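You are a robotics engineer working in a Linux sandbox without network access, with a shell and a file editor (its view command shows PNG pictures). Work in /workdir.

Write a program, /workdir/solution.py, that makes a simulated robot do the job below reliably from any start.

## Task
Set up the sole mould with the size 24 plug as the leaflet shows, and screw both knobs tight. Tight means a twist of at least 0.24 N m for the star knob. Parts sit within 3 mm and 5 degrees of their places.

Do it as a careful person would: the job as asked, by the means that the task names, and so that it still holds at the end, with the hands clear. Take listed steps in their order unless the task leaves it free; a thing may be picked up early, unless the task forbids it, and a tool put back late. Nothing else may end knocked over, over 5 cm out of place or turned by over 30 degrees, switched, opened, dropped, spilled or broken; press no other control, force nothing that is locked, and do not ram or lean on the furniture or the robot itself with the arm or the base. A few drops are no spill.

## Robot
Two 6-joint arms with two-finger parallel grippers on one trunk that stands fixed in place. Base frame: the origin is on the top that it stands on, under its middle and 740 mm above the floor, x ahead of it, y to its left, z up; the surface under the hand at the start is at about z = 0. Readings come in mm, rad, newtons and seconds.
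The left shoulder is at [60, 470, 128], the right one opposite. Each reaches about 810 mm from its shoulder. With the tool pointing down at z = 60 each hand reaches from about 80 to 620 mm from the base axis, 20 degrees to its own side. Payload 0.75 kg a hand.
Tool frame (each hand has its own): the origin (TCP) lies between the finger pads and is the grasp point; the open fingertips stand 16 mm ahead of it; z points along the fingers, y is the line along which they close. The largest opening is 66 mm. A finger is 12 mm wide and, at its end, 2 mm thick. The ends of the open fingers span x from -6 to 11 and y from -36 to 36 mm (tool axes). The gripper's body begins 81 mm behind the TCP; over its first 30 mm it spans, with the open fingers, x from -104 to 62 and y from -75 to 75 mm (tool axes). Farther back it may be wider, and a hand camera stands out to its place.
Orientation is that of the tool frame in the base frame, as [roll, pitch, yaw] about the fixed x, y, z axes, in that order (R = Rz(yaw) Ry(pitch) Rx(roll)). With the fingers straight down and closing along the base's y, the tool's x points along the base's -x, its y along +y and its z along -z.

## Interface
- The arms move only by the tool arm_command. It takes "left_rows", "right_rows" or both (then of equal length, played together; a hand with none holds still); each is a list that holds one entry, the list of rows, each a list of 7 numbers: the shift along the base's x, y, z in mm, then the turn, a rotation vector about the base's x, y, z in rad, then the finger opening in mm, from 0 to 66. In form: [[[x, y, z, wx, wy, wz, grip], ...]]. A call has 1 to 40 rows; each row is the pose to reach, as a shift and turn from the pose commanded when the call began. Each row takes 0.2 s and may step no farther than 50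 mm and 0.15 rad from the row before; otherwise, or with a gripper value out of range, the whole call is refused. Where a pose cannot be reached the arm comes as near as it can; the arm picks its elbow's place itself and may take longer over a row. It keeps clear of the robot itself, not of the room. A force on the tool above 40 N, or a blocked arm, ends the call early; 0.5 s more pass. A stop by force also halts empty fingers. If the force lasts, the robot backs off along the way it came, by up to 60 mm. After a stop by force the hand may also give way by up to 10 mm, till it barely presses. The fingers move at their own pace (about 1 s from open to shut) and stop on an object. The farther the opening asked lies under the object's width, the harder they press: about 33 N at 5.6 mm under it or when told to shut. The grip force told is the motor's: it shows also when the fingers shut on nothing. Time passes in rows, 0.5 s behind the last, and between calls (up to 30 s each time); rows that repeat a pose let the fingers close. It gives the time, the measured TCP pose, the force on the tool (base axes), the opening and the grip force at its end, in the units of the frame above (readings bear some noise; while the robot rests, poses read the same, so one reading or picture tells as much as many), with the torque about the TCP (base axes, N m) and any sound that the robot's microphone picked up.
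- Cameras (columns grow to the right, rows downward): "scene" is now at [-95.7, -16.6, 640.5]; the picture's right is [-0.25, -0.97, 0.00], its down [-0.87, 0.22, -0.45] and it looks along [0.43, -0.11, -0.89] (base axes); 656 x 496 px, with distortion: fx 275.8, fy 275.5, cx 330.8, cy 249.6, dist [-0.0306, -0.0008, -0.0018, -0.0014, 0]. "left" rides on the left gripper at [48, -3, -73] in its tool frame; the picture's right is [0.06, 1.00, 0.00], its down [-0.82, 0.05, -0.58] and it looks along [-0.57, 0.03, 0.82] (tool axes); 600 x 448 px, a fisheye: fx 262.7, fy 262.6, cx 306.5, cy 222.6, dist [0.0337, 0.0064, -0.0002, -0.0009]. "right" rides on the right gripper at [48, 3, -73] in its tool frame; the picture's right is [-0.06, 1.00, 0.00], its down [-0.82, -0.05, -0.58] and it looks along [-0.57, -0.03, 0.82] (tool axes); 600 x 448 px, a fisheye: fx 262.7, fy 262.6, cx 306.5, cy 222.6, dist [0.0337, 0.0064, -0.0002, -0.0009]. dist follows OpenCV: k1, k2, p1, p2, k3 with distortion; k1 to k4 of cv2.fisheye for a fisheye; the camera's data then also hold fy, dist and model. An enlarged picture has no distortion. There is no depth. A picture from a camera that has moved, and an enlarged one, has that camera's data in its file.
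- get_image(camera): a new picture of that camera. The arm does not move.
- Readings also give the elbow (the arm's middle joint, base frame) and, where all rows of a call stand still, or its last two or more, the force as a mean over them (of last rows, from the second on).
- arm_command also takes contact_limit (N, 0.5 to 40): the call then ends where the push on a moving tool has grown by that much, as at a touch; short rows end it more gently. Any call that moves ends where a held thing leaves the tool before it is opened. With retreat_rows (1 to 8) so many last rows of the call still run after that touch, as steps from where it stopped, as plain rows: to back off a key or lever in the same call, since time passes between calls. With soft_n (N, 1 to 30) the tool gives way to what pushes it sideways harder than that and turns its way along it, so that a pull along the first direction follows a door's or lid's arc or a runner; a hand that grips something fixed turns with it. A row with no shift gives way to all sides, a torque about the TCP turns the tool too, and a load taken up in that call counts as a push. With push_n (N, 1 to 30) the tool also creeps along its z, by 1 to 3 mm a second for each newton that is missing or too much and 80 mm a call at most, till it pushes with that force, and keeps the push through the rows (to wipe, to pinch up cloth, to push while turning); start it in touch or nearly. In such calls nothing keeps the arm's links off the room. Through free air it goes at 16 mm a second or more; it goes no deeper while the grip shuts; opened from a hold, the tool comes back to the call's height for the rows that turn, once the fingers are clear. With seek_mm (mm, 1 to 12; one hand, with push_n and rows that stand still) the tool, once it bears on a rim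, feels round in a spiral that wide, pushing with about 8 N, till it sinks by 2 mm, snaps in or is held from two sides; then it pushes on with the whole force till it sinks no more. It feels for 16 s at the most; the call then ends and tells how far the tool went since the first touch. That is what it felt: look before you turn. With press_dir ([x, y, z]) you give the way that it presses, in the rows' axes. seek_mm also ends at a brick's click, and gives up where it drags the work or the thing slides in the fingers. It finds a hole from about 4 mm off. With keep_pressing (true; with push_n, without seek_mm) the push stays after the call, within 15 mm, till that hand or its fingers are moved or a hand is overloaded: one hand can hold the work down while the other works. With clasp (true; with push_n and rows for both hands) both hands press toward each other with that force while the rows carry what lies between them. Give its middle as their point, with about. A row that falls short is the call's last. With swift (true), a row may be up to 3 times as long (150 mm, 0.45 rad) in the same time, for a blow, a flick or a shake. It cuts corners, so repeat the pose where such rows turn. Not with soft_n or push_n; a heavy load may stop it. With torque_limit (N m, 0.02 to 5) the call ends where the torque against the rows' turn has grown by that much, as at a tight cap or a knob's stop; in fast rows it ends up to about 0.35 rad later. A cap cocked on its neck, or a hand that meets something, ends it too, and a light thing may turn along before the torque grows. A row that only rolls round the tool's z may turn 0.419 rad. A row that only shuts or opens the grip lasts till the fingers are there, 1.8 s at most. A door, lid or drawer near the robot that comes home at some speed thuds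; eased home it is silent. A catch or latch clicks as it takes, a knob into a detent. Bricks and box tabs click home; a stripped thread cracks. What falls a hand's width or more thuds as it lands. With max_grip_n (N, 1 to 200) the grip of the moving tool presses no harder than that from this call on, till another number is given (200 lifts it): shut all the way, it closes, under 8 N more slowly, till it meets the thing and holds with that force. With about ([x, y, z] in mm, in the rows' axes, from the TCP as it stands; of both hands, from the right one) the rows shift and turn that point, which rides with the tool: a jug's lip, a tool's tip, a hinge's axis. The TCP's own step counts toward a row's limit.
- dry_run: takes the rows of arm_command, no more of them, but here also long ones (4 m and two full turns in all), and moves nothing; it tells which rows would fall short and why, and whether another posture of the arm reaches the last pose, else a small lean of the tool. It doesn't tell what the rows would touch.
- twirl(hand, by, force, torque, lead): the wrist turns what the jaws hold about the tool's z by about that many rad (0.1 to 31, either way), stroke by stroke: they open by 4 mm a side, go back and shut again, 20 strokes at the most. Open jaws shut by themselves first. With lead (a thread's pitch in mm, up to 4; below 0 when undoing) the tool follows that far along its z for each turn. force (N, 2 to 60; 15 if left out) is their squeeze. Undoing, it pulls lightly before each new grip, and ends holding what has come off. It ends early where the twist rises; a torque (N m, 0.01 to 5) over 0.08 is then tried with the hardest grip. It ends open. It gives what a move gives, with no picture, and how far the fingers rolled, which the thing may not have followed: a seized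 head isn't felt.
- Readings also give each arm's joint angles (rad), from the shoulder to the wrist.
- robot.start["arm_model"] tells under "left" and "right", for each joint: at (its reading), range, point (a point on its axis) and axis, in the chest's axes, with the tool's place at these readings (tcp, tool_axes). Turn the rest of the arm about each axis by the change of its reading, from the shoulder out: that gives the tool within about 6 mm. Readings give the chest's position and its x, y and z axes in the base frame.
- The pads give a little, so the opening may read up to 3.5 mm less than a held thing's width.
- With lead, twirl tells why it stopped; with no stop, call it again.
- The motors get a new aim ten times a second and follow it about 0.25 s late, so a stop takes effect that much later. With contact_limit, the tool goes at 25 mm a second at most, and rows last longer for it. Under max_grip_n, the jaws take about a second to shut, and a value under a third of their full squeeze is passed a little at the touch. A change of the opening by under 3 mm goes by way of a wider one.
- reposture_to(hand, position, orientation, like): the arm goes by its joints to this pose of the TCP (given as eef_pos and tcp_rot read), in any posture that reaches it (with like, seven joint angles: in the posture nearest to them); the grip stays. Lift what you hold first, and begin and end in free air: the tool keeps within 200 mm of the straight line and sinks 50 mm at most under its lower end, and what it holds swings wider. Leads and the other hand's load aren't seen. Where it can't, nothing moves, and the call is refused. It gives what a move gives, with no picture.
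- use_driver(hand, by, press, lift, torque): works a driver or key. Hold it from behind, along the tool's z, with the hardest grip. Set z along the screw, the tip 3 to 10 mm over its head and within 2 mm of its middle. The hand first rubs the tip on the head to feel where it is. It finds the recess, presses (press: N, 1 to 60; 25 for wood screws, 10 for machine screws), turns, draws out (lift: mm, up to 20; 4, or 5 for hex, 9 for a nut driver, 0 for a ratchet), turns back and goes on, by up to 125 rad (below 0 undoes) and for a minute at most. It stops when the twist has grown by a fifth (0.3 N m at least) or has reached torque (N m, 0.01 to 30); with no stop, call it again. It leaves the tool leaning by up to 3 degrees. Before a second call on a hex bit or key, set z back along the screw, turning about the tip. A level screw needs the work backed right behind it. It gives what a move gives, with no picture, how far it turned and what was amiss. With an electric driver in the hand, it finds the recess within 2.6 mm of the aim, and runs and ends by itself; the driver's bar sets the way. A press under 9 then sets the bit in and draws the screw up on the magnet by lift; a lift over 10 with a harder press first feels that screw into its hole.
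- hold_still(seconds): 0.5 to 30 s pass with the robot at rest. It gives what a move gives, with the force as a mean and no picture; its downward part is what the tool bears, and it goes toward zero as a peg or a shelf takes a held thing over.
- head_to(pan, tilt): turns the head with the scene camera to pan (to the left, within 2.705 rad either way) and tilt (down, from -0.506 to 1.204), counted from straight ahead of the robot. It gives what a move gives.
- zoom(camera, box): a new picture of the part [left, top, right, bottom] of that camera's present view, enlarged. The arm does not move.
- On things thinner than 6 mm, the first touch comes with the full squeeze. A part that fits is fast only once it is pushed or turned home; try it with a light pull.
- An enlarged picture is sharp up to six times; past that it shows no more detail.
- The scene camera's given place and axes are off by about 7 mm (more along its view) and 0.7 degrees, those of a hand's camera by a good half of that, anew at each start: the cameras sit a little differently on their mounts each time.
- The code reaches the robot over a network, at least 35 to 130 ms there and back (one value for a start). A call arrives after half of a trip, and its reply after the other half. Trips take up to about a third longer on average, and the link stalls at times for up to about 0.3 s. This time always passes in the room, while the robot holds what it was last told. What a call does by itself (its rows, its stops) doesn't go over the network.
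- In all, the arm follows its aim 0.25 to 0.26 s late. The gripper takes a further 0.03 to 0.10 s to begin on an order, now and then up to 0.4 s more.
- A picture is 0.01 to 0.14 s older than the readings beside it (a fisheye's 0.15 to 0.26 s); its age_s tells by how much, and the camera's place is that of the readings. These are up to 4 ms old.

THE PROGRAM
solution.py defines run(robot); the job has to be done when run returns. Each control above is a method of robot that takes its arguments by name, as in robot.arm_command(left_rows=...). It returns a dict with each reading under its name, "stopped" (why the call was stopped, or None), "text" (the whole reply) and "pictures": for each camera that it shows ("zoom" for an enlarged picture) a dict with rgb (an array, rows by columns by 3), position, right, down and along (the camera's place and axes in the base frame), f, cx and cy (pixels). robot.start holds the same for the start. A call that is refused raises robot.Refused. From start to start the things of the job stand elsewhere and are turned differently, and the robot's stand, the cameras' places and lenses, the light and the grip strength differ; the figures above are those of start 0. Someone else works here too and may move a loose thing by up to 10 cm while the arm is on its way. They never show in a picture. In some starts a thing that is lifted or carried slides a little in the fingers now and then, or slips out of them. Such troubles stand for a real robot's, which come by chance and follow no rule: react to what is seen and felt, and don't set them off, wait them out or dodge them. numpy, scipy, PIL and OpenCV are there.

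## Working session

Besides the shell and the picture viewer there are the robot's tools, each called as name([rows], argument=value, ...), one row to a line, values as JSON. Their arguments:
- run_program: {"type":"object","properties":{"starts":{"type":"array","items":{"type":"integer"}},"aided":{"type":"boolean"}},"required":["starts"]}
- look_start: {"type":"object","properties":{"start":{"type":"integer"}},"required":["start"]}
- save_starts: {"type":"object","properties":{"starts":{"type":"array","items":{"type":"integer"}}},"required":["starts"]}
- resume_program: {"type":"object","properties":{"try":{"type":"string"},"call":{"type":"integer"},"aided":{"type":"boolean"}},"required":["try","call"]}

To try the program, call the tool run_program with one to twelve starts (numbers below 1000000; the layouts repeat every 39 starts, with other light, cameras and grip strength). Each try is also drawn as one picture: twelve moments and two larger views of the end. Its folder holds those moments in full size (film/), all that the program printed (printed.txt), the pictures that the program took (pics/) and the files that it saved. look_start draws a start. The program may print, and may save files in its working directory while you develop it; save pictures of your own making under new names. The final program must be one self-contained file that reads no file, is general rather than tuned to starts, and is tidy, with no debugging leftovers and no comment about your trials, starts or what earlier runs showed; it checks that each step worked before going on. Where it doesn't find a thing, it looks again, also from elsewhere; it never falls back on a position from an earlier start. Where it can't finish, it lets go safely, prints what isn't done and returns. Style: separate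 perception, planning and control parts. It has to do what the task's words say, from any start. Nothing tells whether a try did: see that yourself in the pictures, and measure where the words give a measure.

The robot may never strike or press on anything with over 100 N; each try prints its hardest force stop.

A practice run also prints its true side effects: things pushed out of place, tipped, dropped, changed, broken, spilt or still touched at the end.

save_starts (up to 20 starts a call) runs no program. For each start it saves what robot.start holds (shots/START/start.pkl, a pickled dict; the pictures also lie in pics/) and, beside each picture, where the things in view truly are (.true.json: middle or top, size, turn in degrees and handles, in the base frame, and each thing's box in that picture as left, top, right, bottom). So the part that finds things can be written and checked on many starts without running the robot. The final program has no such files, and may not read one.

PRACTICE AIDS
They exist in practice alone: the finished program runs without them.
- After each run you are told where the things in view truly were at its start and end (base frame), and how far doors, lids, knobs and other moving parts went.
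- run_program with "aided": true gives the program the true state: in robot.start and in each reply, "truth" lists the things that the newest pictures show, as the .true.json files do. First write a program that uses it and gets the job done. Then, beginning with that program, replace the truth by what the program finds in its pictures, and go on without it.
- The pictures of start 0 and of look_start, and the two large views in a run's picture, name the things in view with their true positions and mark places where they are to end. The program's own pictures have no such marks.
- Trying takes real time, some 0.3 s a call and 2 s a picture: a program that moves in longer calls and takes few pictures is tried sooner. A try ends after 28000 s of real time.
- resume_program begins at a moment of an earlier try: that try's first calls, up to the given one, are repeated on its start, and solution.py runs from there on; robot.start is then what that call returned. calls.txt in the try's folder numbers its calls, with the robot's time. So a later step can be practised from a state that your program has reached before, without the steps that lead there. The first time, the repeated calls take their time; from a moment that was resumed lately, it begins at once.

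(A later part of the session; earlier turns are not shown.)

```bash
cd /workdir && cat src/00_head.py src/20_shapes.py src/40_scene.py
```

```text
"""Sets up the sole mould: heel and toe, waist, size 24 plug, ring plate, top plate, two knobs.

The file has four parts: geometry (frames, the arms, the shapes of the parts), perception, planning and
control. Lengths are in mm, angles in rad. Poses are 4 x 4 matrices in the world frame, which is the base
frame as the scene camera sees it, levelled on the table top.
"""
import re
from itertools import product

import cv2
import numpy as np
from scipy.interpolate import CubicSpline
from scipy.spatial.transform import Rotation


class Setback(Exception):
    """A step did not work; it may work after a new look at the table."""


# ---- Shapes. A part's frame lies under its middle, with x from heel to toe. ----

def respaced(points, step=0.5):
    loop = np.r_[points, points[:1]]
    run = np.r_[0, np.cumsum(norm(np.diff(loop, axis=0)))]
    at = np.linspace(0, run[-1], int(run[-1] / step), endpoint=False)
    return np.c_[np.interp(at, run, loop[:, 0]), np.interp(at, run, loop[:, 1])]


def outward(outline):
    along = unit(np.roll(outline, -1, 0) - np.roll(outline, 1, 0))
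    return np.c_[along[:, 1], -along[:, 0]]


def circle(radius, middle=(0, 0), ripple=0.0):
    angle = np.linspace(0, 2 * np.pi, 240, endpoint=False)
    return respaced((radius + ripple * np.cos(6 * angle))[:, None] * np.c_[np.cos(angle), np.sin(angle)] + middle)


def rectangle(length, width, radius=0.0, middle=(0, 0)):
    points = []
    for k, corner in enumerate([(1, 1), (-1, 1), (-1, -1), (1, -1)]):
        angle = np.linspace(k, k + 1, 8) * np.pi / 2
        centre = np.multiply(corner, (length / 2 - radius, width / 2 - radius))
        points.extend(centre + (radius + 1e-3) * np.c_[np.cos(angle), np.sin(angle)])
    return respaced(np.array(points) + middle)


SOLE_POINTS = [
    (78.0, 3.0), (76.7, 10.4), (70.6, 19.1), (60.0, 26.0), (49.9, 29.6), (39.9, 31.1), (30.0, 31.4), (20.0, 30.5),
    (10.0, 28.5), (0.1, 26.3), (-10.0, 25.0), (-20.0, 24.7), (-35.0, 24.9), (-50.0, 24.7), (-60.0, 23.2),
    (-70.2, 18.3), (-76.3, 9.6), (-77.9, -1.0), (-76.0, -10.5), (-69.8, -18.7), (-59.9, -23.6), (-50.0, -25.3),
    (-35.0, -26.0), (-20.0, -27.2), (-5.0, -29.2), (10.0, -31.3), (20.0, -32.2), (30.0, -32.0), (40.0, -30.5),
    (50.0, -27.8), (60.2, -23.3), (70.2, -15.6), (76.5, -5.0)]


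def sole(inset=0.0, first=-99.0, last=99.0):
    """The cavity's outline, drawn in by inset and cut off at two places along its length."""
    loop = np.array(SOLE_POINTS + SOLE_POINTS[:1], float)
    run = np.r_[0, np.cumsum(norm(np.diff(loop, axis=0)))]
    outline = CubicSpline(run, loop, bc_type="periodic")(np.linspace(0, run[-1], 1600, endpoint=False))
    outline -= inset * outward(outline)
    return respaced(outline[(outline[:, 0] >= first) & (outline[:, 0] <= last)])


class Prism:
    """An upright prism with holes. edges names the edges that show: t(op), b(ottom) and s(ides)."""

    def __init__(self, outline, bottom, top, holes=(), edges="tbs", hole_edges="tb"):
        self.bottom, self.top, self.radius = bottom, top, norm(outline).max()
        self.loops = [(outline, outward(outline), edges)] + [(hole, -outward(hole), hole_edges) for hole in holes]
        self.corner = outline.min(0) - 12
        size = np.ceil((outline.max(0) + 12 - self.corner) * 4).astype(int)
        inside = np.zeros(size[::-1], np.uint8)
        for k, (loop, _, _) in enumerate(self.loops):
            cv2.fillPoly(inside, [np.rint((loop - self.corner) * 64).astype(np.int32)], int(k == 0), shift=4)
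        self.depth = (cv2.distanceTransform(inside, cv2.DIST_L2, 5)
                      - cv2.distanceTransform(1 - inside, cv2.DIST_L2, 5)) / 4

    def depth_at(self, points):
        """How far the points lie inside the outline, seen from above; below zero outside it."""
        cell = np.rint((points[..., :2] - self.corner) * 4).astype(int)
        return self.depth[np.clip(cell[..., 1], 0, len(self.depth) - 1),
                          np.clip(cell[..., 0], 0, self.depth.shape[1] - 1)]

    def hides(self, points, eye, margin):
        """Which points the prism, grown by margin, covers for the eye."""
        ray = unit(eye - points)
        crossings = (np.array([[self.bottom], [self.top]]) - points[:, 2]) / np.where(ray[:, 2], ray[:, 2], 1e-6)
        first = np.maximum(crossings.min(0), 1.0)
        last = np.min([crossings.max(0), norm(eye - points),
                       (norm(points[:, :2]) + self.radius) / (norm(ray[:, :2]) + 1e-6)], 0)
        passing = points[:, None] + np.linspace(first, last, 7).T[..., None] * ray[:, None]
        return (first < last) & (self.depth_at(passing).max(1) > -margin)

    def edge_points(self, eye, spacing):
        """Rows of point, direction and weight along the edges that are turned to the eye."""
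        rows = []
        for loop, normal, edges in self.loops:
            facing = np.sum(normal * unit(eye[:2] - loop), 1)
            wall = np.sum(normal * (eye[:2] - loop), 1) / np.hypot(norm(eye[:2] - loop), eye[2] - self.bottom)
            smooth = np.sum(np.roll(normal, 2, 0) * np.roll(normal, -2, 0), 1) > 0.7
            chosen = smooth & (np.arange(len(loop)) % int(np.clip(spacing * 2, 1, len(loop) // 12)) == 0)
            along = np.c_[-normal[:, 1], normal[:, 0], np.zeros(len(loop))]
            for letter, height, keep, weight in (("t", self.top, chosen, 1.0),
                                                 ("b", self.bottom, chosen & ((wall > 0.1) | (eye[2] < self.bottom)), 0.5)):
                if letter in edges:
                    count = keep.sum()
                    rows.append(np.c_[loop[keep], np.full(count, height), along[keep], np.full(count, weight)])
            if "s" in edges:
                heights = np.arange(self.bottom + 1.5, self.top - 1, min(spacing, 3.0))
                for k in np.flatnonzero(facing * np.roll(facing, -1) < 0):
                    rows.append(np.c_[np.tile(loop[k], (len(heights), 1)), heights,
                                      np.tile([0, 0, 1, 0.7], (len(heights), 1))])
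        return np.concatenate(rows) if rows else np.zeros((0, 7))


MOULD_TOP = 25.6
CAVITY_FLOOR = 17.8
INSERT_HEIGHT = 15.7
RING_THICKNESS = 13.9
TOP_BOSS = 2.6
TOP_THICKNESS = 10.1
PLATES_TOP = MOULD_TOP + RING_THICKNESS + TOP_THICKNESS - TOP_BOSS
STUD_TOP = 59.8
POSTS = ((-86.0, -37.0), (86.0, 37.0))
PLUG_IN_WAIST = (-1.0, 0.1)
PLATE_HOLES = [circle(6.75, POSTS[0]), circle(8.75, POSTS[1])]

# Where each part's frame lies in the mould's frame when the part is in its place.
SEATS = {
    "heel": flat(-54.0, -0.65, z=CAVITY_FLOOR),
    "toe": flat(44.1, -0.4, z=CAVITY_FLOOR),
    "waist": flat(-9.9, -1.3, z=CAVITY_FLOOR),
    "plug": flat(-10.9, -1.2, z=CAVITY_FLOOR),
    "ring": flat(0, 0, z=MOULD_TOP),
    "top": flat(0, 0, z=MOULD_TOP + RING_THICKNESS - TOP_BOSS),
}

SHAPES = {
    "mould": [Prism(rectangle(230, 144), CAVITY_FLOOR, MOULD_TOP, [sole(0.15)], edges="t"),
              Prism(rectangle(230, 144), 0, CAVITY_FLOOR, edges="b"),
              Prism(circle(5.9, POSTS[0]), MOULD_TOP, 46, edges="bs"),
              Prism(circle(7.95, POSTS[1]), MOULD_TOP, 46, edges="bs"),
              Prism(circle(3.9, POSTS[0]), 50, STUD_TOP - 1, edges="s"),
              Prism(circle(3.9, POSTS[1]), 50, STUD_TOP - 1, edges="s"),
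              Prism(circle(3.0, POSTS[0]), STUD_TOP - 1, STUD_TOP, edges="t"),
              Prism(circle(3.0, POSTS[1]), STUD_TOP - 1, STUD_TOP, edges="t"),
              Prism(rectangle(266, 16), 2, CAVITY_FLOOR, edges="")],
    "heel": [Prism(sole(0.87, last=-30.7) - (-54.0, -0.65), 0, INSERT_HEIGHT)],
    "toe": [Prism(sole(0.81, first=10.9) - (44.1, -0.4), 0, INSERT_HEIGHT)],
    "waist": [Prism(sole(1.11, -27.75, 13.35) - (-7.2, -1.2), 0, INSERT_HEIGHT, [circle(9.46, PLUG_IN_WAIST)])],
    "plug": [Prism(circle(8.8), 0, 15.4)],
    "ring": [Prism(rectangle(210, 110, 6.3), 0, RING_THICKNESS, [sole()] + PLATE_HOLES)],
    "top": [Prism(rectangle(210, 110, 6.3), 0, TOP_THICKNESS, PLATE_HOLES, hole_edges="t"),
            Prism(rectangle(60, 12.2, 1), TOP_THICKNESS, 35, edges="bs"),
            Prism(rectangle(68, 21, 2), 35, 42, edges="")],
    "knob": [Prism(circle(16.76, ripple=1.31), 12.9, 26.5), Prism(circle(12.15), 0, 12.9, edges="bs")],
    "leaflet": [Prism(rectangle(24, 420), 0, 6, edges="")]
    + [Prism(rectangle(200 - 0.57 * z, 432, middle=(83 + 0.285 * z, 0)), z, z + 22, edges="")
       for z in range(0, 264, 22)],
    "tin": [Prism(circle(49), 0, 60)],
    "pole": [Prism(circle(55), 0, 40), Prism(circle(32), 40, 700)],
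    "foot": [Prism(circle(95), 0, 9), Prism(circle(62), 9, 170)],
}
PERIOD = {"plug": 0.0, "tin": 0.0, "knob": np.pi / 3}
RADIUS = {kind: max(prism.radius for prism in shape) for kind, shape in SHAPES.items()}
LARGE = ("mould", "ring", "top")
# The tilts at which a part that has fallen may come to rest.
RESTS = {"plug": (0.0, np.pi / 2, np.pi), "knob": (0.0, 1.19, np.pi / 2, np.pi)}


def middle_of(kind):
    return SHAPES[kind][0].top / 2 * UP


def grounded(kind, axes):
    """The pose with these axes in which a part touches the table, its middle over the origin."""
    lowest = min((prism.loops[0][0] @ axes[2, :2]).min() + height * axes[2, 2]
                 for prism in SHAPES[kind] for height in (prism.bottom, prism.top))
    return frame(axes, (*-(axes @ middle_of(kind))[:2], -lowest))


def resting(kind, tilt):
    """The pose of a part that lies at the origin with its top tilted toward x."""
    return grounded(kind, about_y(tilt) @ about_z(np.pi / 6 if tilt else 0))


DIGITS = {
    2: [(-4.1, 1.8), (-3.5, 2.6), (-2.4, 2.85), (-1.2, 2.5), (-0.8, 1.4), (-1.35, 0.2), (-3.5, -1.7), (-4.1, -2.7),
        (-0.5, -2.7)],
    3: [(1.0, 1.85), (1.6, 2.65), (2.7, 2.9), (3.9, 2.5), (4.3, 1.55), (3.7, 0.5), (2.3, 0.05), (3.85, -0.35),
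        (4.45, -1.45), (3.9, -2.5), (2.6, -2.85), (1.4, -2.5), (0.9, -1.65)],
    4: [(3.7, -3.0), (3.7, 2.85), (0.65, -1.3), (4.8, -1.3)],
    5: [(4.55, 2.8), (1.5, 2.8), (1.2, 0.3), (2.85, 0.8), (4.1, 0.3), (4.55, -1.0), (4.0, -2.4), (2.65, -2.85),
        (1.45, -2.5), (1.0, -1.8)],
}
PLUG_SIZES = (23, 24, 25)
WANTED_SIZE = 24


# ---- The things on the table ----

SEARCH_CELLS = {"ring": 4, "top": 4, "mould": 4, "leaflet": 5, "heel": 3, "toe": 3, "waist": 2.5, "knob": 2.5,
                "plug": 2, "tin": 3}
COUNTS = {"knob": 2, "plug": 3}
TABLE_MIDDLE, TABLE_REACH = (320, 0), (420, 700)
LEGIBLE = 0.55
CAMERA_SPREAD = (7, 7, 10, 0.012, 0.012, 0.012)


def lying(shift, yaw):
    """The covariance of a thing that lies on the table."""
    return np.diag(np.square([shift, shift, 0.0, 0.0, 0.0, yaw]))


def overlaps(thing, other):
    """Whether the middle of one lies in the other, seen from above."""
    return any(prism.depth_at(carry(inverse(b.pose), a.place)) > 0 or norm((a.place - b.place)[:2]) < 14
               for a, b in ((thing, other), (other, thing)) for prism in b.shape[:2])


class Sight(View):
    """What one camera sees from where it is now."""

    def __init__(self, robot, camera):
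        self.robot, self.camera = robot, camera
        picture = Picture(robot.get_image(camera=camera)["pictures"][camera])
        mask_rim(picture)
        super().__init__([picture], picture.reported)

    def enlarge(self, place, radius, scale=1.0):
        """An enlarged picture of a ball, or None if that is out of view."""
        wide, middle = self.pictures[0], carry(inverse(self.pose), place)
        pixel = wide.pixels(middle)
        if not wide.shows(pixel):
            return None
        half = np.array([wide.size[0] / wide.size[1] if self.camera == "scene" else 1, 1])
        half = half * max(wide.size[1] / 12, radius * wide.focal[0] / (middle[2] if self.camera == "scene" else norm(middle)))
        half = np.minimum(half, wide.size / 2 - 1)
        pixel = np.clip(pixel, half, wide.size - half)
        box = [int(round(value)) for value in (*(pixel - half), *(pixel + half))]
        return Picture(self.robot.zoom(camera=self.camera, box=box)["pictures"]["zoom"], scale)

    def table_colour(self):
        pixels = plane_pixels(self, self.pictures[0], np.arange(60, 520, 10), np.arange(-450, 450, 10), 0)
        colours = self.pictures[0].colours(pixels)[self.pictures[0].shows(pixels)]
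        return np.median(colours[colours[:, 1] > 1.05 * colours[:, 0]], 0)


class Scene:
    """Where the things are."""

    def __init__(self, robot):
        self.robot = robot
        self.things = []
        self.body = [Thing("pole", frame())] + [
            Thing("foot", flat(*Kinematics(robot.start, side).shoulder[:2])) for side in SIDES]
        self.mount = self.sight = self.table = None

    def all(self, kind):
        return [thing for thing in self.things if thing.kind == kind]

    def besides(self, *things):
        return [thing for thing in self.things if thing not in things]

    @property
    def mould(self):
        return self.all("mould")[0]

    def overlook(self, pan=0.0, tilt=1.0):
        """Turns the head and takes the scene camera's view."""
        self.robot.head_to(pan=pan, tilt=tilt)
        self.robot.hold_still(seconds=0.5)
        sight = Sight(self.robot, "scene")
        if self.mount is None:
            sight.cov = np.diag(np.square(CAMERA_SPREAD))
        else:
            sight.pose = sight.pose @ self.mount
        return sight

    def survey(self, sight):
        """Finds all things that are not in their seats yet; forgets those that are not where they were."""
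        table, pictures = sight.table_colour(), []
        self.things = [thing for thing in self.things if thing.seated or thing.kind == "mould"]
        for kind, cell in SEARCH_CELLS.items():
            turns = (0, 0.8) if kind == "leaflet" else (0, np.pi)
            found = locate(sight, sight.pictures[0], kind, TABLE_MIDDLE, TABLE_REACH, cell, table, turns=turns)
            if kind == "leaflet":
                self.things += self.leaflet_among(sight, found, table)
            for _ in range(12):
                pose, score = next(found, (None, 0)) if len(self.all(kind)) < COUNTS.get(kind, 1) else (None, 0)
                if score < 0.7:
                    break
                rough = Thing(kind, pose)
                if any(overlaps(rough, other) for other in self.things + self.body):
                    continue
                picture = sight.enlarge(rough.place + 10 * UP, 1.05 * RADIUS[kind] + 15)
                thing = picture and self.examine(sight, picture, rough, table)
                if thing:
                    self.things.append(thing)
                    pictures.append(picture)
        if self.mount is None and self.all("mould"):
            self.level(sight, pictures)
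        self.sight, self.table = sight, table
        for kind in RESTS:
            if self.all("mould") and len(self.all(kind)) < COUNTS[kind]:
                self.search_fallen(sight, kind)

    def surface(self, point):
        """The height of what lies around a point, or of the table."""
        around = point + grid([-8, 0, 8], [-8, 0, 8], [0])
        return max([0.0] + [thing.place[2] + prism.top for thing in self.things if thing.kind in (*SEATS, "mould")
                            for prism in thing.shape[:2 if thing.kind == "mould" else 1] if thing.kind != "plug"
                            and prism.depth_at(carry(inverse(thing.pose), around)).max() > 0])

    @property
    def hole(self):
        """The pose of a plug in the waist insert."""
        return frame(self.mould.pose[:3, :3], carry(self.all("waist")[0].pose, (*PLUG_IN_WAIST, 0)))

    def patches(self, sight, kind):
        """Yields the points at which the scene camera sees the colour of a plug or knob that is not known yet."""
        picture, height = sight.pictures[0], middle_of(kind)[2]
        xs, ys = (centre + np.arange(-reach, reach, 3.0) for centre, reach in zip(TABLE_MIDDLE, TABLE_REACH))
        tint = tints_of(sight, picture, kind, self.table, self.things)[0].astype(np.float32)
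        tint = cv2.remap(tint, plane_pixels(sight, picture, xs, ys, height).astype(np.float32), None, cv2.INTER_LINEAR)
        tint = cv2.GaussianBlur(tint, (0, 0), RADIUS[kind] / 6)
        while tint.max() > 0.25:
            row, column = np.unravel_index(tint.argmax(), tint.shape)
            cv2.circle(tint, (int(column), int(row)), int(RADIUS[kind] / 1.5), 0, -1)
            point = np.array([xs[column], ys[row], height])
            ray = point + np.outer(np.arange(70, -1, -1), (sight.place - point) / (sight.place[2] - height))
            hidden = any(prism.hides(carry(inverse(other.pose), [point]), carry(inverse(other.pose), sight.place), 5)[0]
                         for other in self.all("leaflet") + self.all("tin") for prism in other.shape)
            on_table = self.surface(point) or self.bare(point + grid([-25, 25], [-25, 0, 25], [0])) > 0.2
            if on_table and not hidden:
                yield next(step for step in ray if step[2] < self.surface(step) + height + 0.5)

    def search_fallen(self, sight, kind):
        """Looks for plugs or knobs that lie on their side, on their head or on other things."""
        for _, point in zip(range(6), self.patches(sight, kind)):
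            if len(self.all(kind)) == COUNTS[kind]:
                break
            if kind == "plug" and any(waist.seated for waist in self.all("waist")) and norm(
                    np.cross(self.hole[:3, 3] + 15 * UP - point, unit(point - sight.place))) < 8:
                self.things.append(Thing(kind, self.hole))
                self.things[-1].aloft, self.things[-1].size = True, 0.0
                continue
            picture = sight.enlarge(point, 40, 0.6)
            thing = picture and self.identify(View([picture], sight.pose), kind, point, self.things)
            self.things += [thing] if thing else []

    def identify(self, view, kind, middle, others):
        """The plug or knob near a point of an enlarged picture, whichever way it lies; None if there is none."""
        score, thing = match_rests(view, kind, middle, self.surface(middle), self.table, others)
        if score < 1.1:
            return None
        if kind == "plug":
            # Its ends look alike but for the digits: suppose that the end in view bears them, then check.
            for _ in range(2):
                facing = carry(inverse(thing.pose), view.place)[2] > middle_of(kind)[2]
                DEBUG and facing and log("  face", max(read_plug(view, view.pictures[0], thing).values())[0])
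                if not facing or max(read_plug(view, view.pictures[0], thing).values())[0] < LEGIBLE:
                    base, thing.rest = thing.pose @ inverse(resting(kind, thing.rest)), np.pi - thing.rest
                    thing.pose = base @ flat(0, 0, np.pi) @ resting(kind, thing.rest)
                if facing:
                    break
            thing.size = 0.0
            if not thing.rest:
                self.read_size(view, view.pictures[0], thing)
        return thing

    def search_aloft(self, sight, kind):
        """Looks for an insert or a plate on the mould and on the plates that lie about."""
        finds = []
        for base in [thing for thing in self.things if thing.kind in LARGE and not thing.seated]:
            level = max(thing.place[2] + thing.shape[0].top for thing in self.things
                        if thing is base or (thing.seated and thing.kind in LARGE and base.kind == "mould"))
            picture = sight.enlarge(base.place + level * UP, RADIUS[base.kind] + 20 + 60 * (kind in LARGE))
            if picture:
                reach = 70 if kind in LARGE else RADIUS[base.kind]
                found = locate(sight, picture, kind, base.place, reach, SEARCH_CELLS[kind] / 2, self.table, level)
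                for _, (pose, score) in zip(range(3), found):
                    flips = (0, np.pi) if kind in LARGE else (0,)
                    finds += [(score, *self.pin_down(sight, picture, kind, pose @ flat(0, 0, flip))) for flip in flips]
        DEBUG and log("aloft", kind, [(round(a, 2), round(b, 2), c.place.round()) for a, b, c in finds])
        finds = [(score + share, thing) for score, share, thing in finds if score > 0.55 and share > 0.5
                 and all(norm((thing.place - other.place)[:2]) > 12 for other in self.all(kind))]
        if finds:
            self.things.append(max(finds, key=lambda find: find[0])[1])
            self.things[-1].aloft = True

    def pin_down(self, sight, picture, kind, pose):
        """Fits a thing that may lie higher or lower than it seems; returns the share of edges met and the thing."""
        ray = unit(pose[:3, 3] - sight.place)
        doubt = np.diag(np.square([1.5, 1.5, 1.5] + [0.03 if kind in LARGE else 0.08] * 2 + [0.04]))
        doubt[:3, :3] += 7 ** 2 * np.outer(ray, ray)
        thing, view = Thing(kind, pose, doubt), View([picture], sight.pose)
        fit([view], [thing], reaches=(5, 4, 3, 2, 1.5))
        thing.cov = doubt
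        return support([view], [thing])[0], thing

    def bare(self, points, sight=None):
        """The share of the points where a sight, or else the last survey, shows nothing but the table."""
        sight = sight or self.sight
        pixels = sight.pictures[0].pixels(carry(inverse(sight.pose), points))[None]
        return np.mean(likeness(sight.pictures[0].colours(pixels), "table", self.table) > 0.3)

    def disturbed(self, sight):
        """Whether the table shows where a loose thing should be."""
        for thing in self.things:
            if thing.kind in SEATS or thing.kind == "knob":
                prism = thing.shape[0]
                points = grid(*[np.linspace(-1, 1, 21) * RADIUS[thing.kind]] * 2, [prism.top])
                points = carry(thing.pose, points[prism.depth_at(points) > 3])
                if not thing.seated and (thing.rest or self.bare(points, sight) > 0.3):
                    DEBUG and log("disturbed", thing.kind, self.bare(points, sight))
                    return True
        return False

    def leaflet_among(self, sight, found, table):
        """Of the strips that may be its foot, takes the one with paper above it and the table before it."""
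        picture, across = sight.pictures[0], np.linspace(-200, 200, 30)
        paper = np.stack([np.c_[np.full(30, 0.57 * z - 12), across, np.full(30, z)] for z in range(10, 260, 10)])
        ground = np.stack([np.c_[np.full(30, x), across, np.zeros(30)] for x in range(-60, -20, 10)])

        def share(pose, points, kind):
            pixels = picture.pixels(carry(inverse(sight.pose) @ pose, points))
            return np.mean(likeness(picture.colours(pixels), kind, table) * picture.shows(pixels))

        def merit(candidate):
            return candidate[1] + share(candidate[0], paper, "leaflet") + share(candidate[0], ground, "table")

        candidates = [candidate for _, candidate in zip(range(8), found)]
        return [Thing("leaflet", pose) for pose, _ in sorted(candidates, key=merit)[-1:]]

    def examine(self, sight, picture, rough, table):
        """Looks closely at a find; returns the thing if it is what it seemed."""
        kind, results = rough.kind, []
        cell = max(0.6, RADIUS[kind] / 60)
        pose, score = next(locate(sight, picture, kind, rough.place, 10, cell, table), (None, 0))
        if score < 0.6:
            return None
        for flip in (0, np.pi) if kind in LARGE else (0,):
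            view = View([picture], sight.pose, sight.cov)
            thing = Thing(kind, pose @ flat(0, 0, flip), lying(10, 0.1))
            fit([view], [thing], self.things, reaches=(8, 6, 4, 3, 2, 1.5) if kind in LARGE else (3, 2, 1.5))
            results.append((support([view], [thing], self.things)[0], view, thing))
        share, view, thing = max(results, key=lambda result: result[0])
        DEBUG and log(kind, round(score, 2), np.round([r[0] for r in results], 2))
        if share < (0.8 if kind in RESTS else 0.62 if kind in LARGE else 0.5):
            return None
        if kind in LARGE:
            sight.pose, sight.cov = view.pose, view.cov
        return thing if kind != "plug" or self.read_size(view, picture, thing) else None

    @staticmethod
    def read_size(view, picture, plug):
        """Tells whether a plug's digits are legible.

        Notes by how much the wanted size fits them better than any other, and turns the plug's pose to them.
        """
        matches = read_plug(view, picture, plug)
        DEBUG and log({k: (round(float(a), 2), round(float(np.degrees(wrapped(b))), 1)) for k, (a, b) in matches.items()})
        match, angle = matches.pop(WANTED_SIZE)
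        rival = max(matches.values())[0]
        plug.size = match - max(rival, LEGIBLE)
        if plug.size > -0.05:
            plug.pose = plug.pose @ flat(0, 0, angle)
        return max(match, rival) > LEGIBLE + 0.1

    def level(self, sight, pictures):
        """Fits the scene camera and all things together, which makes the table level."""
        view = View(pictures, sight.pose, CAMERA_SPREAD)
        view.expected = sight.pictures[0].reported
        for thing in self.things:
            thing.cov = lying(20, 0.1)
        fit([view], self.besides(*self.all("leaflet")), self.all("leaflet"), reaches=(6, 4, 3, 2, 1.5, 1.5))
        sight.pose, sight.cov = view.pose, np.zeros((6, 6))
        self.mount = inverse(sight.pictures[0].reported) @ view.pose
```

```bash
cd /workdir && cat src/33_search.py src/45_eye.py src/90_main.py dev/ck.py
```

```text
# ---- Searching ----

RANDOM = np.random.default_rng(0)


def edge_field(colours):
    """Each pixel's edge as a vector at twice the angle of its normal, of length one where the edge is clear."""
    dx, dy = cv2.Sobel(colours, cv2.CV_32F, 1, 0) / 8, cv2.Sobel(colours, cv2.CV_32F, 0, 1) / 8
    field = np.dstack([(dx * dx - dy * dy).sum(-1), 2 * (dx * dy).sum(-1)])
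    size = norm(field)
    strength = np.clip((np.sqrt(size) / (40 + colours.mean(-1)) - 0.015) / 0.07, 0, 1)
    return field * (strength / (size + 1e-6))[..., None]


def doubled(normals):
    x, y = np.moveaxis(normals, -1, 0)
    return np.stack([x * x - y * y, 2 * x * y], -1)


def align(item, view, things, others=(), widen=1.0):
    """Tries many poses of the view or of one thing, spread by its covariance, and moves it to the best."""
    picture = view.pictures[0]
    field = edge_field(picture.smooth) * picture.usable[..., None]
    item.expected = item.pose
    for cov in (item.cov * widen ** 2, item.cov * widen ** 2 / 16):
        traces = traces_of([View([picture], view.pose)], things, list(things) + list(others))
        if not traces:
            return
        pixels, normals, weights, slopes = (
            np.concatenate([getattr(trace, name) for trace in traces])
            for name in ("pixels", "normals", "weights", "by_view" if item is view else "by_thing"))
        chosen = RANDOM.choice(len(pixels), min(len(pixels), 200), replace=False)
        pixels, slopes = pixels[chosen], slopes[chosen].reshape(-1, 6)
        wanted = doubled(normals[chosen]) * weights[chosen, None] / weights[chosen].sum()
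        information = np.linalg.inv(cov + np.diag([1e-4] * 3 + [1e-8] * 3))
        leverage = slopes.T @ slopes / len(chosen)
        stray = np.sqrt(np.trace(leverage @ cov))
        steps = RANDOM.multivariate_normal(np.zeros(6), cov * 1.3, int(np.clip(20 * stray ** 2, 500, 20000)))
        for blur in np.geomspace(np.clip(stray / 8, 1, 5), 0.8, 4):
            blurred = cv2.GaussianBlur(field, (0, 0), blur)
            at = (pixels + (steps @ slopes.T).reshape(len(steps), -1, 2)).astype(np.float32)
            score = cv2.remap(blurred, at, None, cv2.INTER_LINEAR).reshape(len(steps), -1) @ wanted.ravel()
            score -= 0.003 * np.sum(steps @ information * steps, 1)
            best = steps[np.argsort(-score)[:len(steps) // 40]]
            scatter = np.linalg.inv(4 * information + 4 * leverage / blur ** 2)
            steps = np.r_[best, np.repeat(best, 19, 0)
                          + RANDOM.multivariate_normal(np.zeros(6), scatter, 19 * len(best))]
        item.pose = nudged(item.pose, best[0])


HUES = {"heel": (27, 14), "toe": (212, 20), "plug": (50, 18), "knob": (0, 14)}
TABLE_TINT = np.array([0.78, 1.0, 0.92])


def likeness(colours, kind, table):
    """How well the colours suit a kind of thing, from 0 to 1, in the light that gives the table its colour."""
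    colours = (colours * TABLE_TINT / table).astype(np.float32)
    hue, saturation, value = np.moveaxis(cv2.cvtColor(colours, cv2.COLOR_RGB2HSV), -1, 0)
    if kind in HUES:
        middle, width = HUES[kind]
        return np.clip(2.5 - 2 * abs(wrapped(hue - middle, 360)) / width, 0, 1) * np.clip(saturation / 0.1 - 1.5, 0, 1)
    green = (colours[..., 1] - (colours[..., 0] + colours[..., 2]) / 2) / (value + 0.02)
    if kind == "table":
        return np.clip(green / 0.04 - 1, 0, 1) * np.clip(value / 0.1 - 3, 0, 1) * (abs(hue - 155) < 50)
    darkest = {"leaflet": 1.25, "waist": 0.8}.get(kind, 0.3)
    return np.clip(2.4 - green / 0.05, 0, 1) * np.clip(4 - saturation / 0.1, 0, 1) * np.clip((value - darkest) / 0.2, 0, 1)


def template(prism, yaw, cell, half):
    """The outline's edges and, as a third layer, its inside against the ground around it."""
    steps = cell * np.arange(-half, half + 1)
    depth = prism.depth_at(np.dstack(np.meshgrid(steps, steps)) @ about_z(yaw)[:2, :2])
    band = np.exp(-0.5 * (depth / (0.7 * cell)) ** 2)
    edges = doubled(unit(np.dstack(np.gradient(depth)[::-1]))) * band[..., None] / band.sum()
    inside, around = depth > 1, (depth < -2) & (depth > -9)
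    return np.dstack([edges, 0.6 * (inside / inside.sum() - around / around.sum())]).astype(np.float32)


def plane_pixels(view, picture, xs, ys, height):
    points = np.dstack([*np.meshgrid(xs, ys), np.full((len(ys), len(xs)), height)])
    return picture.pixels(carry(inverse(view.pose), points))


def locate(view, picture, kind, middle, reach, cell, table=None, level=0.0, turns=(0, np.pi), apart=25.0):
    """Yields poses of an upright thing within reach of middle and within a range of turns, the best first."""
    prism = SHAPES[kind][0]
    half = int((prism.radius + 9) / cell)
    xs, ys = (centre + cell * np.arange(-count - half, count + half + 1)
              for centre, count in zip(middle, (np.broadcast_to(reach, 2) / cell).astype(int)))
    pixels = plane_pixels(view, picture, xs, ys, level + prism.top)
    colours = picture.colours(pixels)
    layers = np.dstack([edge_field(colours), 0 * colours[..., 0] if table is None else likeness(colours, kind, table)])
    layers = (layers * picture.shows(pixels)[..., None]).astype(np.float32)
    span = min(turns[1], PERIOD.get(kind, 2 * np.pi) / 2)
    yaws = turns[0] + np.linspace(-span, span, int(np.ceil(span * prism.radius / cell)) + 1)
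    best, which = np.full((len(ys) - 2 * half, len(xs) - 2 * half), -1, np.float32), 0
    for k, yaw in enumerate(yaws):
        score = cv2.matchTemplate(layers, template(prism, yaw, cell, half), cv2.TM_CCORR)
        best, which = np.maximum(best, score), np.where(score > best, k, which)
    while best.max() > 0.15:
        row, column = np.unravel_index(best.argmax(), best.shape)
        yield flat(xs[column + half], ys[row + half], yaws[which[row, column]], level), float(best.max())
        cv2.circle(best, (int(column), int(row)), int(apart / cell), 0, -1)


PAINTS = {"plug": ("plug",), "knob": ("knob", "plug")}


def paint_match(view, picture, thing, tints):
    """How well a plug or knob covers the patches of its colours, from 0 to 1."""
    labels = np.full(picture.usable.shape, -1)
    eye = carry(inverse(thing.pose), view.place)
    for k, prism in sorted(enumerate(thing.shape), key=lambda pair: -abs(eye[2] - (pair[1].top + pair[1].bottom) / 2)):
        labels[silhouette(picture, view.pose, thing.pose, prism) > 0] = k
    labels[picture.usable == 0] = -1
    common = sum(tint[labels == k].sum() for k, tint in enumerate(tints))
    return common / (np.sum(labels >= 0) + sum(tint.sum() for tint in tints) - common + 1)


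def tints_of(view, picture, kind, table, others):
    """Where the picture shows the colours of a plug or knob, apart from other things that have them too."""
    free = picture.usable.copy()
    for other in others:
        if other.kind in ("plug", "knob", "heel", "tin") and may_show(view, picture, other):
            for prism in other.shape:
                free[cv2.dilate(silhouette(picture, view.pose, other.pose, prism), None) > 0] = 0
    return [likeness(picture.smooth, paint, table) * free for paint in PAINTS[kind]]


def match_rests(view, kind, middle, level, table, others):
    """Tries all ways that a plug or knob may lie near a point of an enlarged picture.

    Returns the best score, up to 2, and the thing lying that way.
    """
    picture, results = view.pictures[0], []
    tints = tints_of(view, picture, kind, table, others)
    rows, columns = np.indices(picture.usable.shape)
    pixel, reach = picture.pixels(carry(inverse(view.pose), middle)), picture.focal[0] / norm(middle - view.place)
    for _ in range(4):
        near = np.hypot(columns - pixel[0], rows - pixel[1]) < 1.6 * RADIUS[kind] * reach
        weights = sum(tints) * near + 1e-9 * near
        pixel = np.array([np.sum(columns * weights), np.sum(rows * weights)]) / max(weights.sum(), 1e-9)
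    ray = view.pose[:3, :3] @ np.r_[(pixel - picture.centre) / picture.focal, 1]

    def match(thing):
        align(thing, view, [thing], others)
        fit([view], [thing], others, reaches=(4, 3, 2, 1.5))
        return support([view], [thing], others)[0] + paint_match(view, picture, thing, [tint * near for tint in tints])

    def match_spins(knob):
        start, tries = knob.pose, []
        for spin in (-0.35, 0.0, 0.35):
            knob.pose = start @ flat(0, 0, spin)
            knob.cov = np.diag(np.square([1.0, 1.0, 0.7 + 3 * knob.aloft, 0.04, 0.04, 0.06]))
            knob.free_spin(0.15)
            tries.append((match(knob), knob.pose))
        score, knob.pose = max(tries, key=lambda result: result[0])
        knob.unspin(start)
        return score

    for rest in RESTS[kind]:
        on_side = np.sin(rest) > 0.1
        period = PERIOD[kind] if not on_side else np.pi if kind == "plug" else 2 * np.pi
        height = level + carry(resting(kind, rest), middle_of(kind))[2]
        x, y, _ = view.place + ray * (height - view.place[2]) / ray[2]
        for heading in np.arange(0, max(period, 0.1) - 0.01, np.pi / 6):
            thing = Thing(kind, flat(x, y, heading, level) @ resting(kind, rest))
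            thing.rest, thing.aloft = rest, level > 3
            thing.cov = lying(2.0, 0.2) + thing.aloft * np.diag(np.square([2, 2, 5, 0.1, 0.1, 0]))
            score = match(thing)
            if on_side and kind == "knob" and score > 0.9:
                score = match_spins(thing)
            results.append((score, thing))
    DEBUG and log("  rests", kind, [(round(float(s), 2), round(t.rest, 1), round(np.degrees(np.arctan2(t.pose[1, 2], t.pose[0, 2])))) for s, t in sorted(results, key=lambda r: -r[0])[:5]])
    return max(results, key=lambda result: result[0])


def read_plug(view, picture, plug):
    """How well the plug's top matches each size's digits, and by how much these are turned on it."""
    steps = np.arange(-8.6, 8.61, 0.2)
    face = np.dstack([*np.meshgrid(steps, steps), np.full((len(steps),) * 2, plug.shape[0].top)])
    light = np.log(10 + picture.colours(picture.pixels(carry(inverse(view.pose) @ plug.pose, face)))[..., :2].mean(-1))
    ink = cv2.morphologyEx(light, cv2.MORPH_BLACKHAT, cv2.getStructuringElement(cv2.MORPH_ELLIPSE, (13, 13)))
    ink = np.minimum(ink, np.percentile(ink, 95)) * (norm(face[..., :2]) < 7.2)

    def match(size, angle):
        stamp = np.zeros((71, 71), np.uint8)
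        strokes = [np.rint((np.array(DIGITS[digit]) @ about_z(angle)[:2, :2].T * 5 + 35) * 16).astype(np.int32)
                   for digit in divmod(size, 10)]
        cv2.polylines(stamp, strokes, False, 255, 3, cv2.LINE_AA, 4)
        stamp = cv2.GaussianBlur(stamp.astype(np.float32), (0, 0), 1.3)
        return cv2.matchTemplate(ink, stamp, cv2.TM_CCOEFF_NORMED).max()

    results = {}
    for size in PLUG_SIZES:
        rough = max((match(size, angle), angle) for angle in np.radians(np.arange(0, 360, 4)))[1]
        angles = np.radians(np.arange(-7, 8))
        matches = [match(size, rough + angle) for angle in angles]
        curve = np.polyfit(angles, matches, 2)
        results[size] = max(matches), rough + np.clip(-curve[1] / (2 * min(curve[0], -1e-6)), -0.07, 0.07)
    return results


# ---- The hands' cameras ----

def tool_reading(reply, side):
    return frame(Rotation.from_euler("xyz", reply[side + "_tcp_rot"]).as_matrix(), reply[side + "_eef_pos"])


def measure(view, thing, others=()):
    """Searches a thing's pose within its covariance, or wider; returns the share of its edges that were met."""
    before, cov, tries = thing.pose, thing.cov, []
    for widen in (1, 2.5, 5):
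        thing.pose, thing.cov = before, cov * widen ** 2
        align(thing, view, [thing], others)
        fit([view], [thing], others, reaches=(3, 2, 2, 1.5, 1.5))
        tries.append((support([view], [thing], others)[0], thing.pose))
        if tries[-1][0] > 0.66:
            break
    share, pose = max(tries, key=lambda result: result[0] + 0.05 * (result is tries[0]))
    thing.pose = pose if share > 0.45 else before
    return share


class Eye:
    """A hand's camera: tells where the hand, what it holds and the things around it truly are."""

    def __init__(self, robot, side, calibration):
        self.robot, self.side, self.calibration = robot, side, calibration
        self.nominal = inverse(tool_reading(robot.start, side)) @ Picture(robot.start["pictures"][side]).reported
        self.mount = None

    def find_mount(self, opening):
        """Measures the camera's place against the open fingers; tells whether their edges were clear."""
        sight = Sight(self.robot, self.side)
        sight.pose = self.nominal
        picture = sight.enlarge(np.array([2.5, 0, 8]), 50)
        mount, share = find_mount([picture], self.nominal, opening)
        DEBUG and log("mount", self.side, round(share, 2), difference(mount, self.nominal)[:3].round(1))
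        if share > 0.6:
            self.mount = mount
        return share > 0.6

    def take(self, joints, opening, focus=None):
        """Pictures from where the calibration puts the camera; focus is a ball to enlarge."""
        sight = Sight(self.robot, self.side)
        sight.joints = joints
        sight.pose = self.calibration.pose(joints) @ self.mount
        sight.pictures += [picture for picture in [focus and sight.enlarge(*focus, 0.4)] if picture]
        for picture in sight.pictures:
            mask_fingers(picture, self.mount, opening)
        return sight

    def measure_held(self, sight, held):
        """Refines the pose of a held thing in the tool's frame, and hides it from further use of the pictures."""
        share = measure(View(sight.pictures, self.mount), held)
        for picture in sight.pictures:
            for prism in held.shape:
                picture.leave_out(silhouette(picture, self.mount, held.pose, prism))
        return share

    def settle(self, sight, things, others=()):
        """Finds the camera's true pose from the things in view, and moves those a little that may have shifted.

        Returns for each thing the share of its edges that were met; nothing if the view made no sense.
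        """
        poses, covs, known = [thing.pose for thing in things], [thing.cov for thing in things], self.calibration.cov
        for widen in (1, 1, 3, 8):
            self.calibration.cov = known if widen == 1 else known + np.diag((0.03 * widen * Calibration.SPREAD) ** 2)
            prior = moved_by(self.calibration.believe(sight.joints), self.mount)
            sight.pose, sight.cov = prior.pose, prior.cov
            align(sight, sight, things, others, widen=1.3)
            fit([sight], things, others, reaches=(4, 3, 2, 2, 1.5, 1.5))
            shares = {thing: support([sight], [thing], [*things, *others]) for thing in things}
            met = sum(count for share, count in shares.values() if share > 0.55)
            shown = sum(count for _, count in shares.values())
            DEBUG and log("  settle", widen, (difference(sight.pose, prior.pose) * [1, 1, 1, 57, 57, 57]).round(1),
                            " ".join("%s %.2f/%d" % (t.kind, s, c) for t, (s, c) in shares.items() if c > 15))
            sound = met >= max(30, 0.4 * shown)
            for thing, pose, cov in zip(things, poses, covs):
                if not sound or shares[thing][0] < 0.55:
                    thing.pose, thing.cov = pose, cov
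            if sound:
                self.calibration.learn(sight.joints, moved_by(sight, inverse(self.mount)))
                return {thing: share if count >= 12 else 0.0 for thing, (share, count) in shares.items()}
            if shown < 30:
                break
        self.calibration.cov = known
        sight.pose = self.calibration.pose(sight.joints) @ self.mount
        return {}


def run(robot):
    job = Job(robot)
    if not job.work():
        print("Not done:", ", ".join(NAMES[kind] for kind in STEPS[job.done:]))
    try:
        job.park()
    except Setback as why:
        print("The hands are not parked:", why)

import pickle,os,time
np.set_printoptions(precision=2,suppress=True,linewidth=200)
class Counting:
    def __init__(s,r,n=0): s.r=r;s.n=n;s.start=r.start;s.Refused=r.Refused
    def __getattr__(s,k):
        f=getattr(s.r,k)
        def g(**a):
            s.n+=1
            r=f(**a)
            if k=='get_image' and 'truth' in r: s.truth=r['truth']
            return r
        return g
def CHECKPOINT(j,name=None):
    robot=j.robot;name=name or 'ck%d'%j.done
    class P(pickle.Pickler):
        def persistent_id(s,o):
            if o is robot: return 'robot'
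            if isinstance(o,type) and globals().get(o.__name__) is o: return ('c',o.__name__)
            if isinstance(o,Prism):
                for k,v in SHAPES.items():
                    for i,p in enumerate(v):
                        if p is o: return ('p',k,i)
    log('CHECKPOINT',name,robot.n,max(h.reply['time_s'] for h in j.hands),'real %.0f'%(time.time()-T0))
    with open(name+'.pkl','wb') as f: P(f).dump((j,robot.n))
def load(path,robot):
    class U(pickle.Unpickler):
        def persistent_load(s,i): return robot if i=='robot' else globals()[i[1]] if i[0]=='c' else SHAPES[i[1]][i[2]]
    j,robot.n=U(open(path,'rb')).load();return j
T0=time.time()
_print=print
def log(*a,**k):
    with open('log.txt','a') as f: _print('%4d'%(ROBOT[0].n if ROBOT else 0),*a,**k,file=f)
def print(*a,**k):
    log(*a,**k)
    if str(a[0])!='Done:': _print('%4d'%(ROBOT[0].n if ROBOT else 0),' '.join(map(str,a))[:110])
ROBOT=[]
_run=run
def run(robot):
    robot=Counting(robot);ROBOT.append(robot);_run(robot)
def resume(robot,path):
    robot=Counting(robot);ROBOT.append(robot);return load('/workdir/runs/'+path+'.pkl',robot)
_load=load
def load(path,robot):
    j=_load(path,robot)
    for t in j.scene.things:
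        for k,v in (('aloft',False),('rest',0.0),('tight',False)): t.__dict__.setdefault(k,v)
    return j

_look=Job.look
def _l(j,hand,read=False):
    _look(j,hand,read)
    tr=getattr(j.robot,'truth',None) if 'truth' in j.robot.__dict__ else None
    if tr and hand.held:
        p=hand.pose@hand.held.pose;m=carry(p,(0,0,{'top':21,'knob':13.5}.get(hand.held.kind,SHAPES[hand.held.kind][0].top/2)))
        c=[t for t in tr if 'centre' in t and norm(np.array(t['centre'])-m)<25]
        if c:
            t=min(c,key=lambda t:norm(np.array(t['centre'])-m));log('    TRUE',t['name'][:5],np.array(t['centre']),'mine-true',(m-t['centre']).round(1),'yaw',t.get('yaw'),round(np.degrees(yaw_of(p)),1))
Job.look=_l
```

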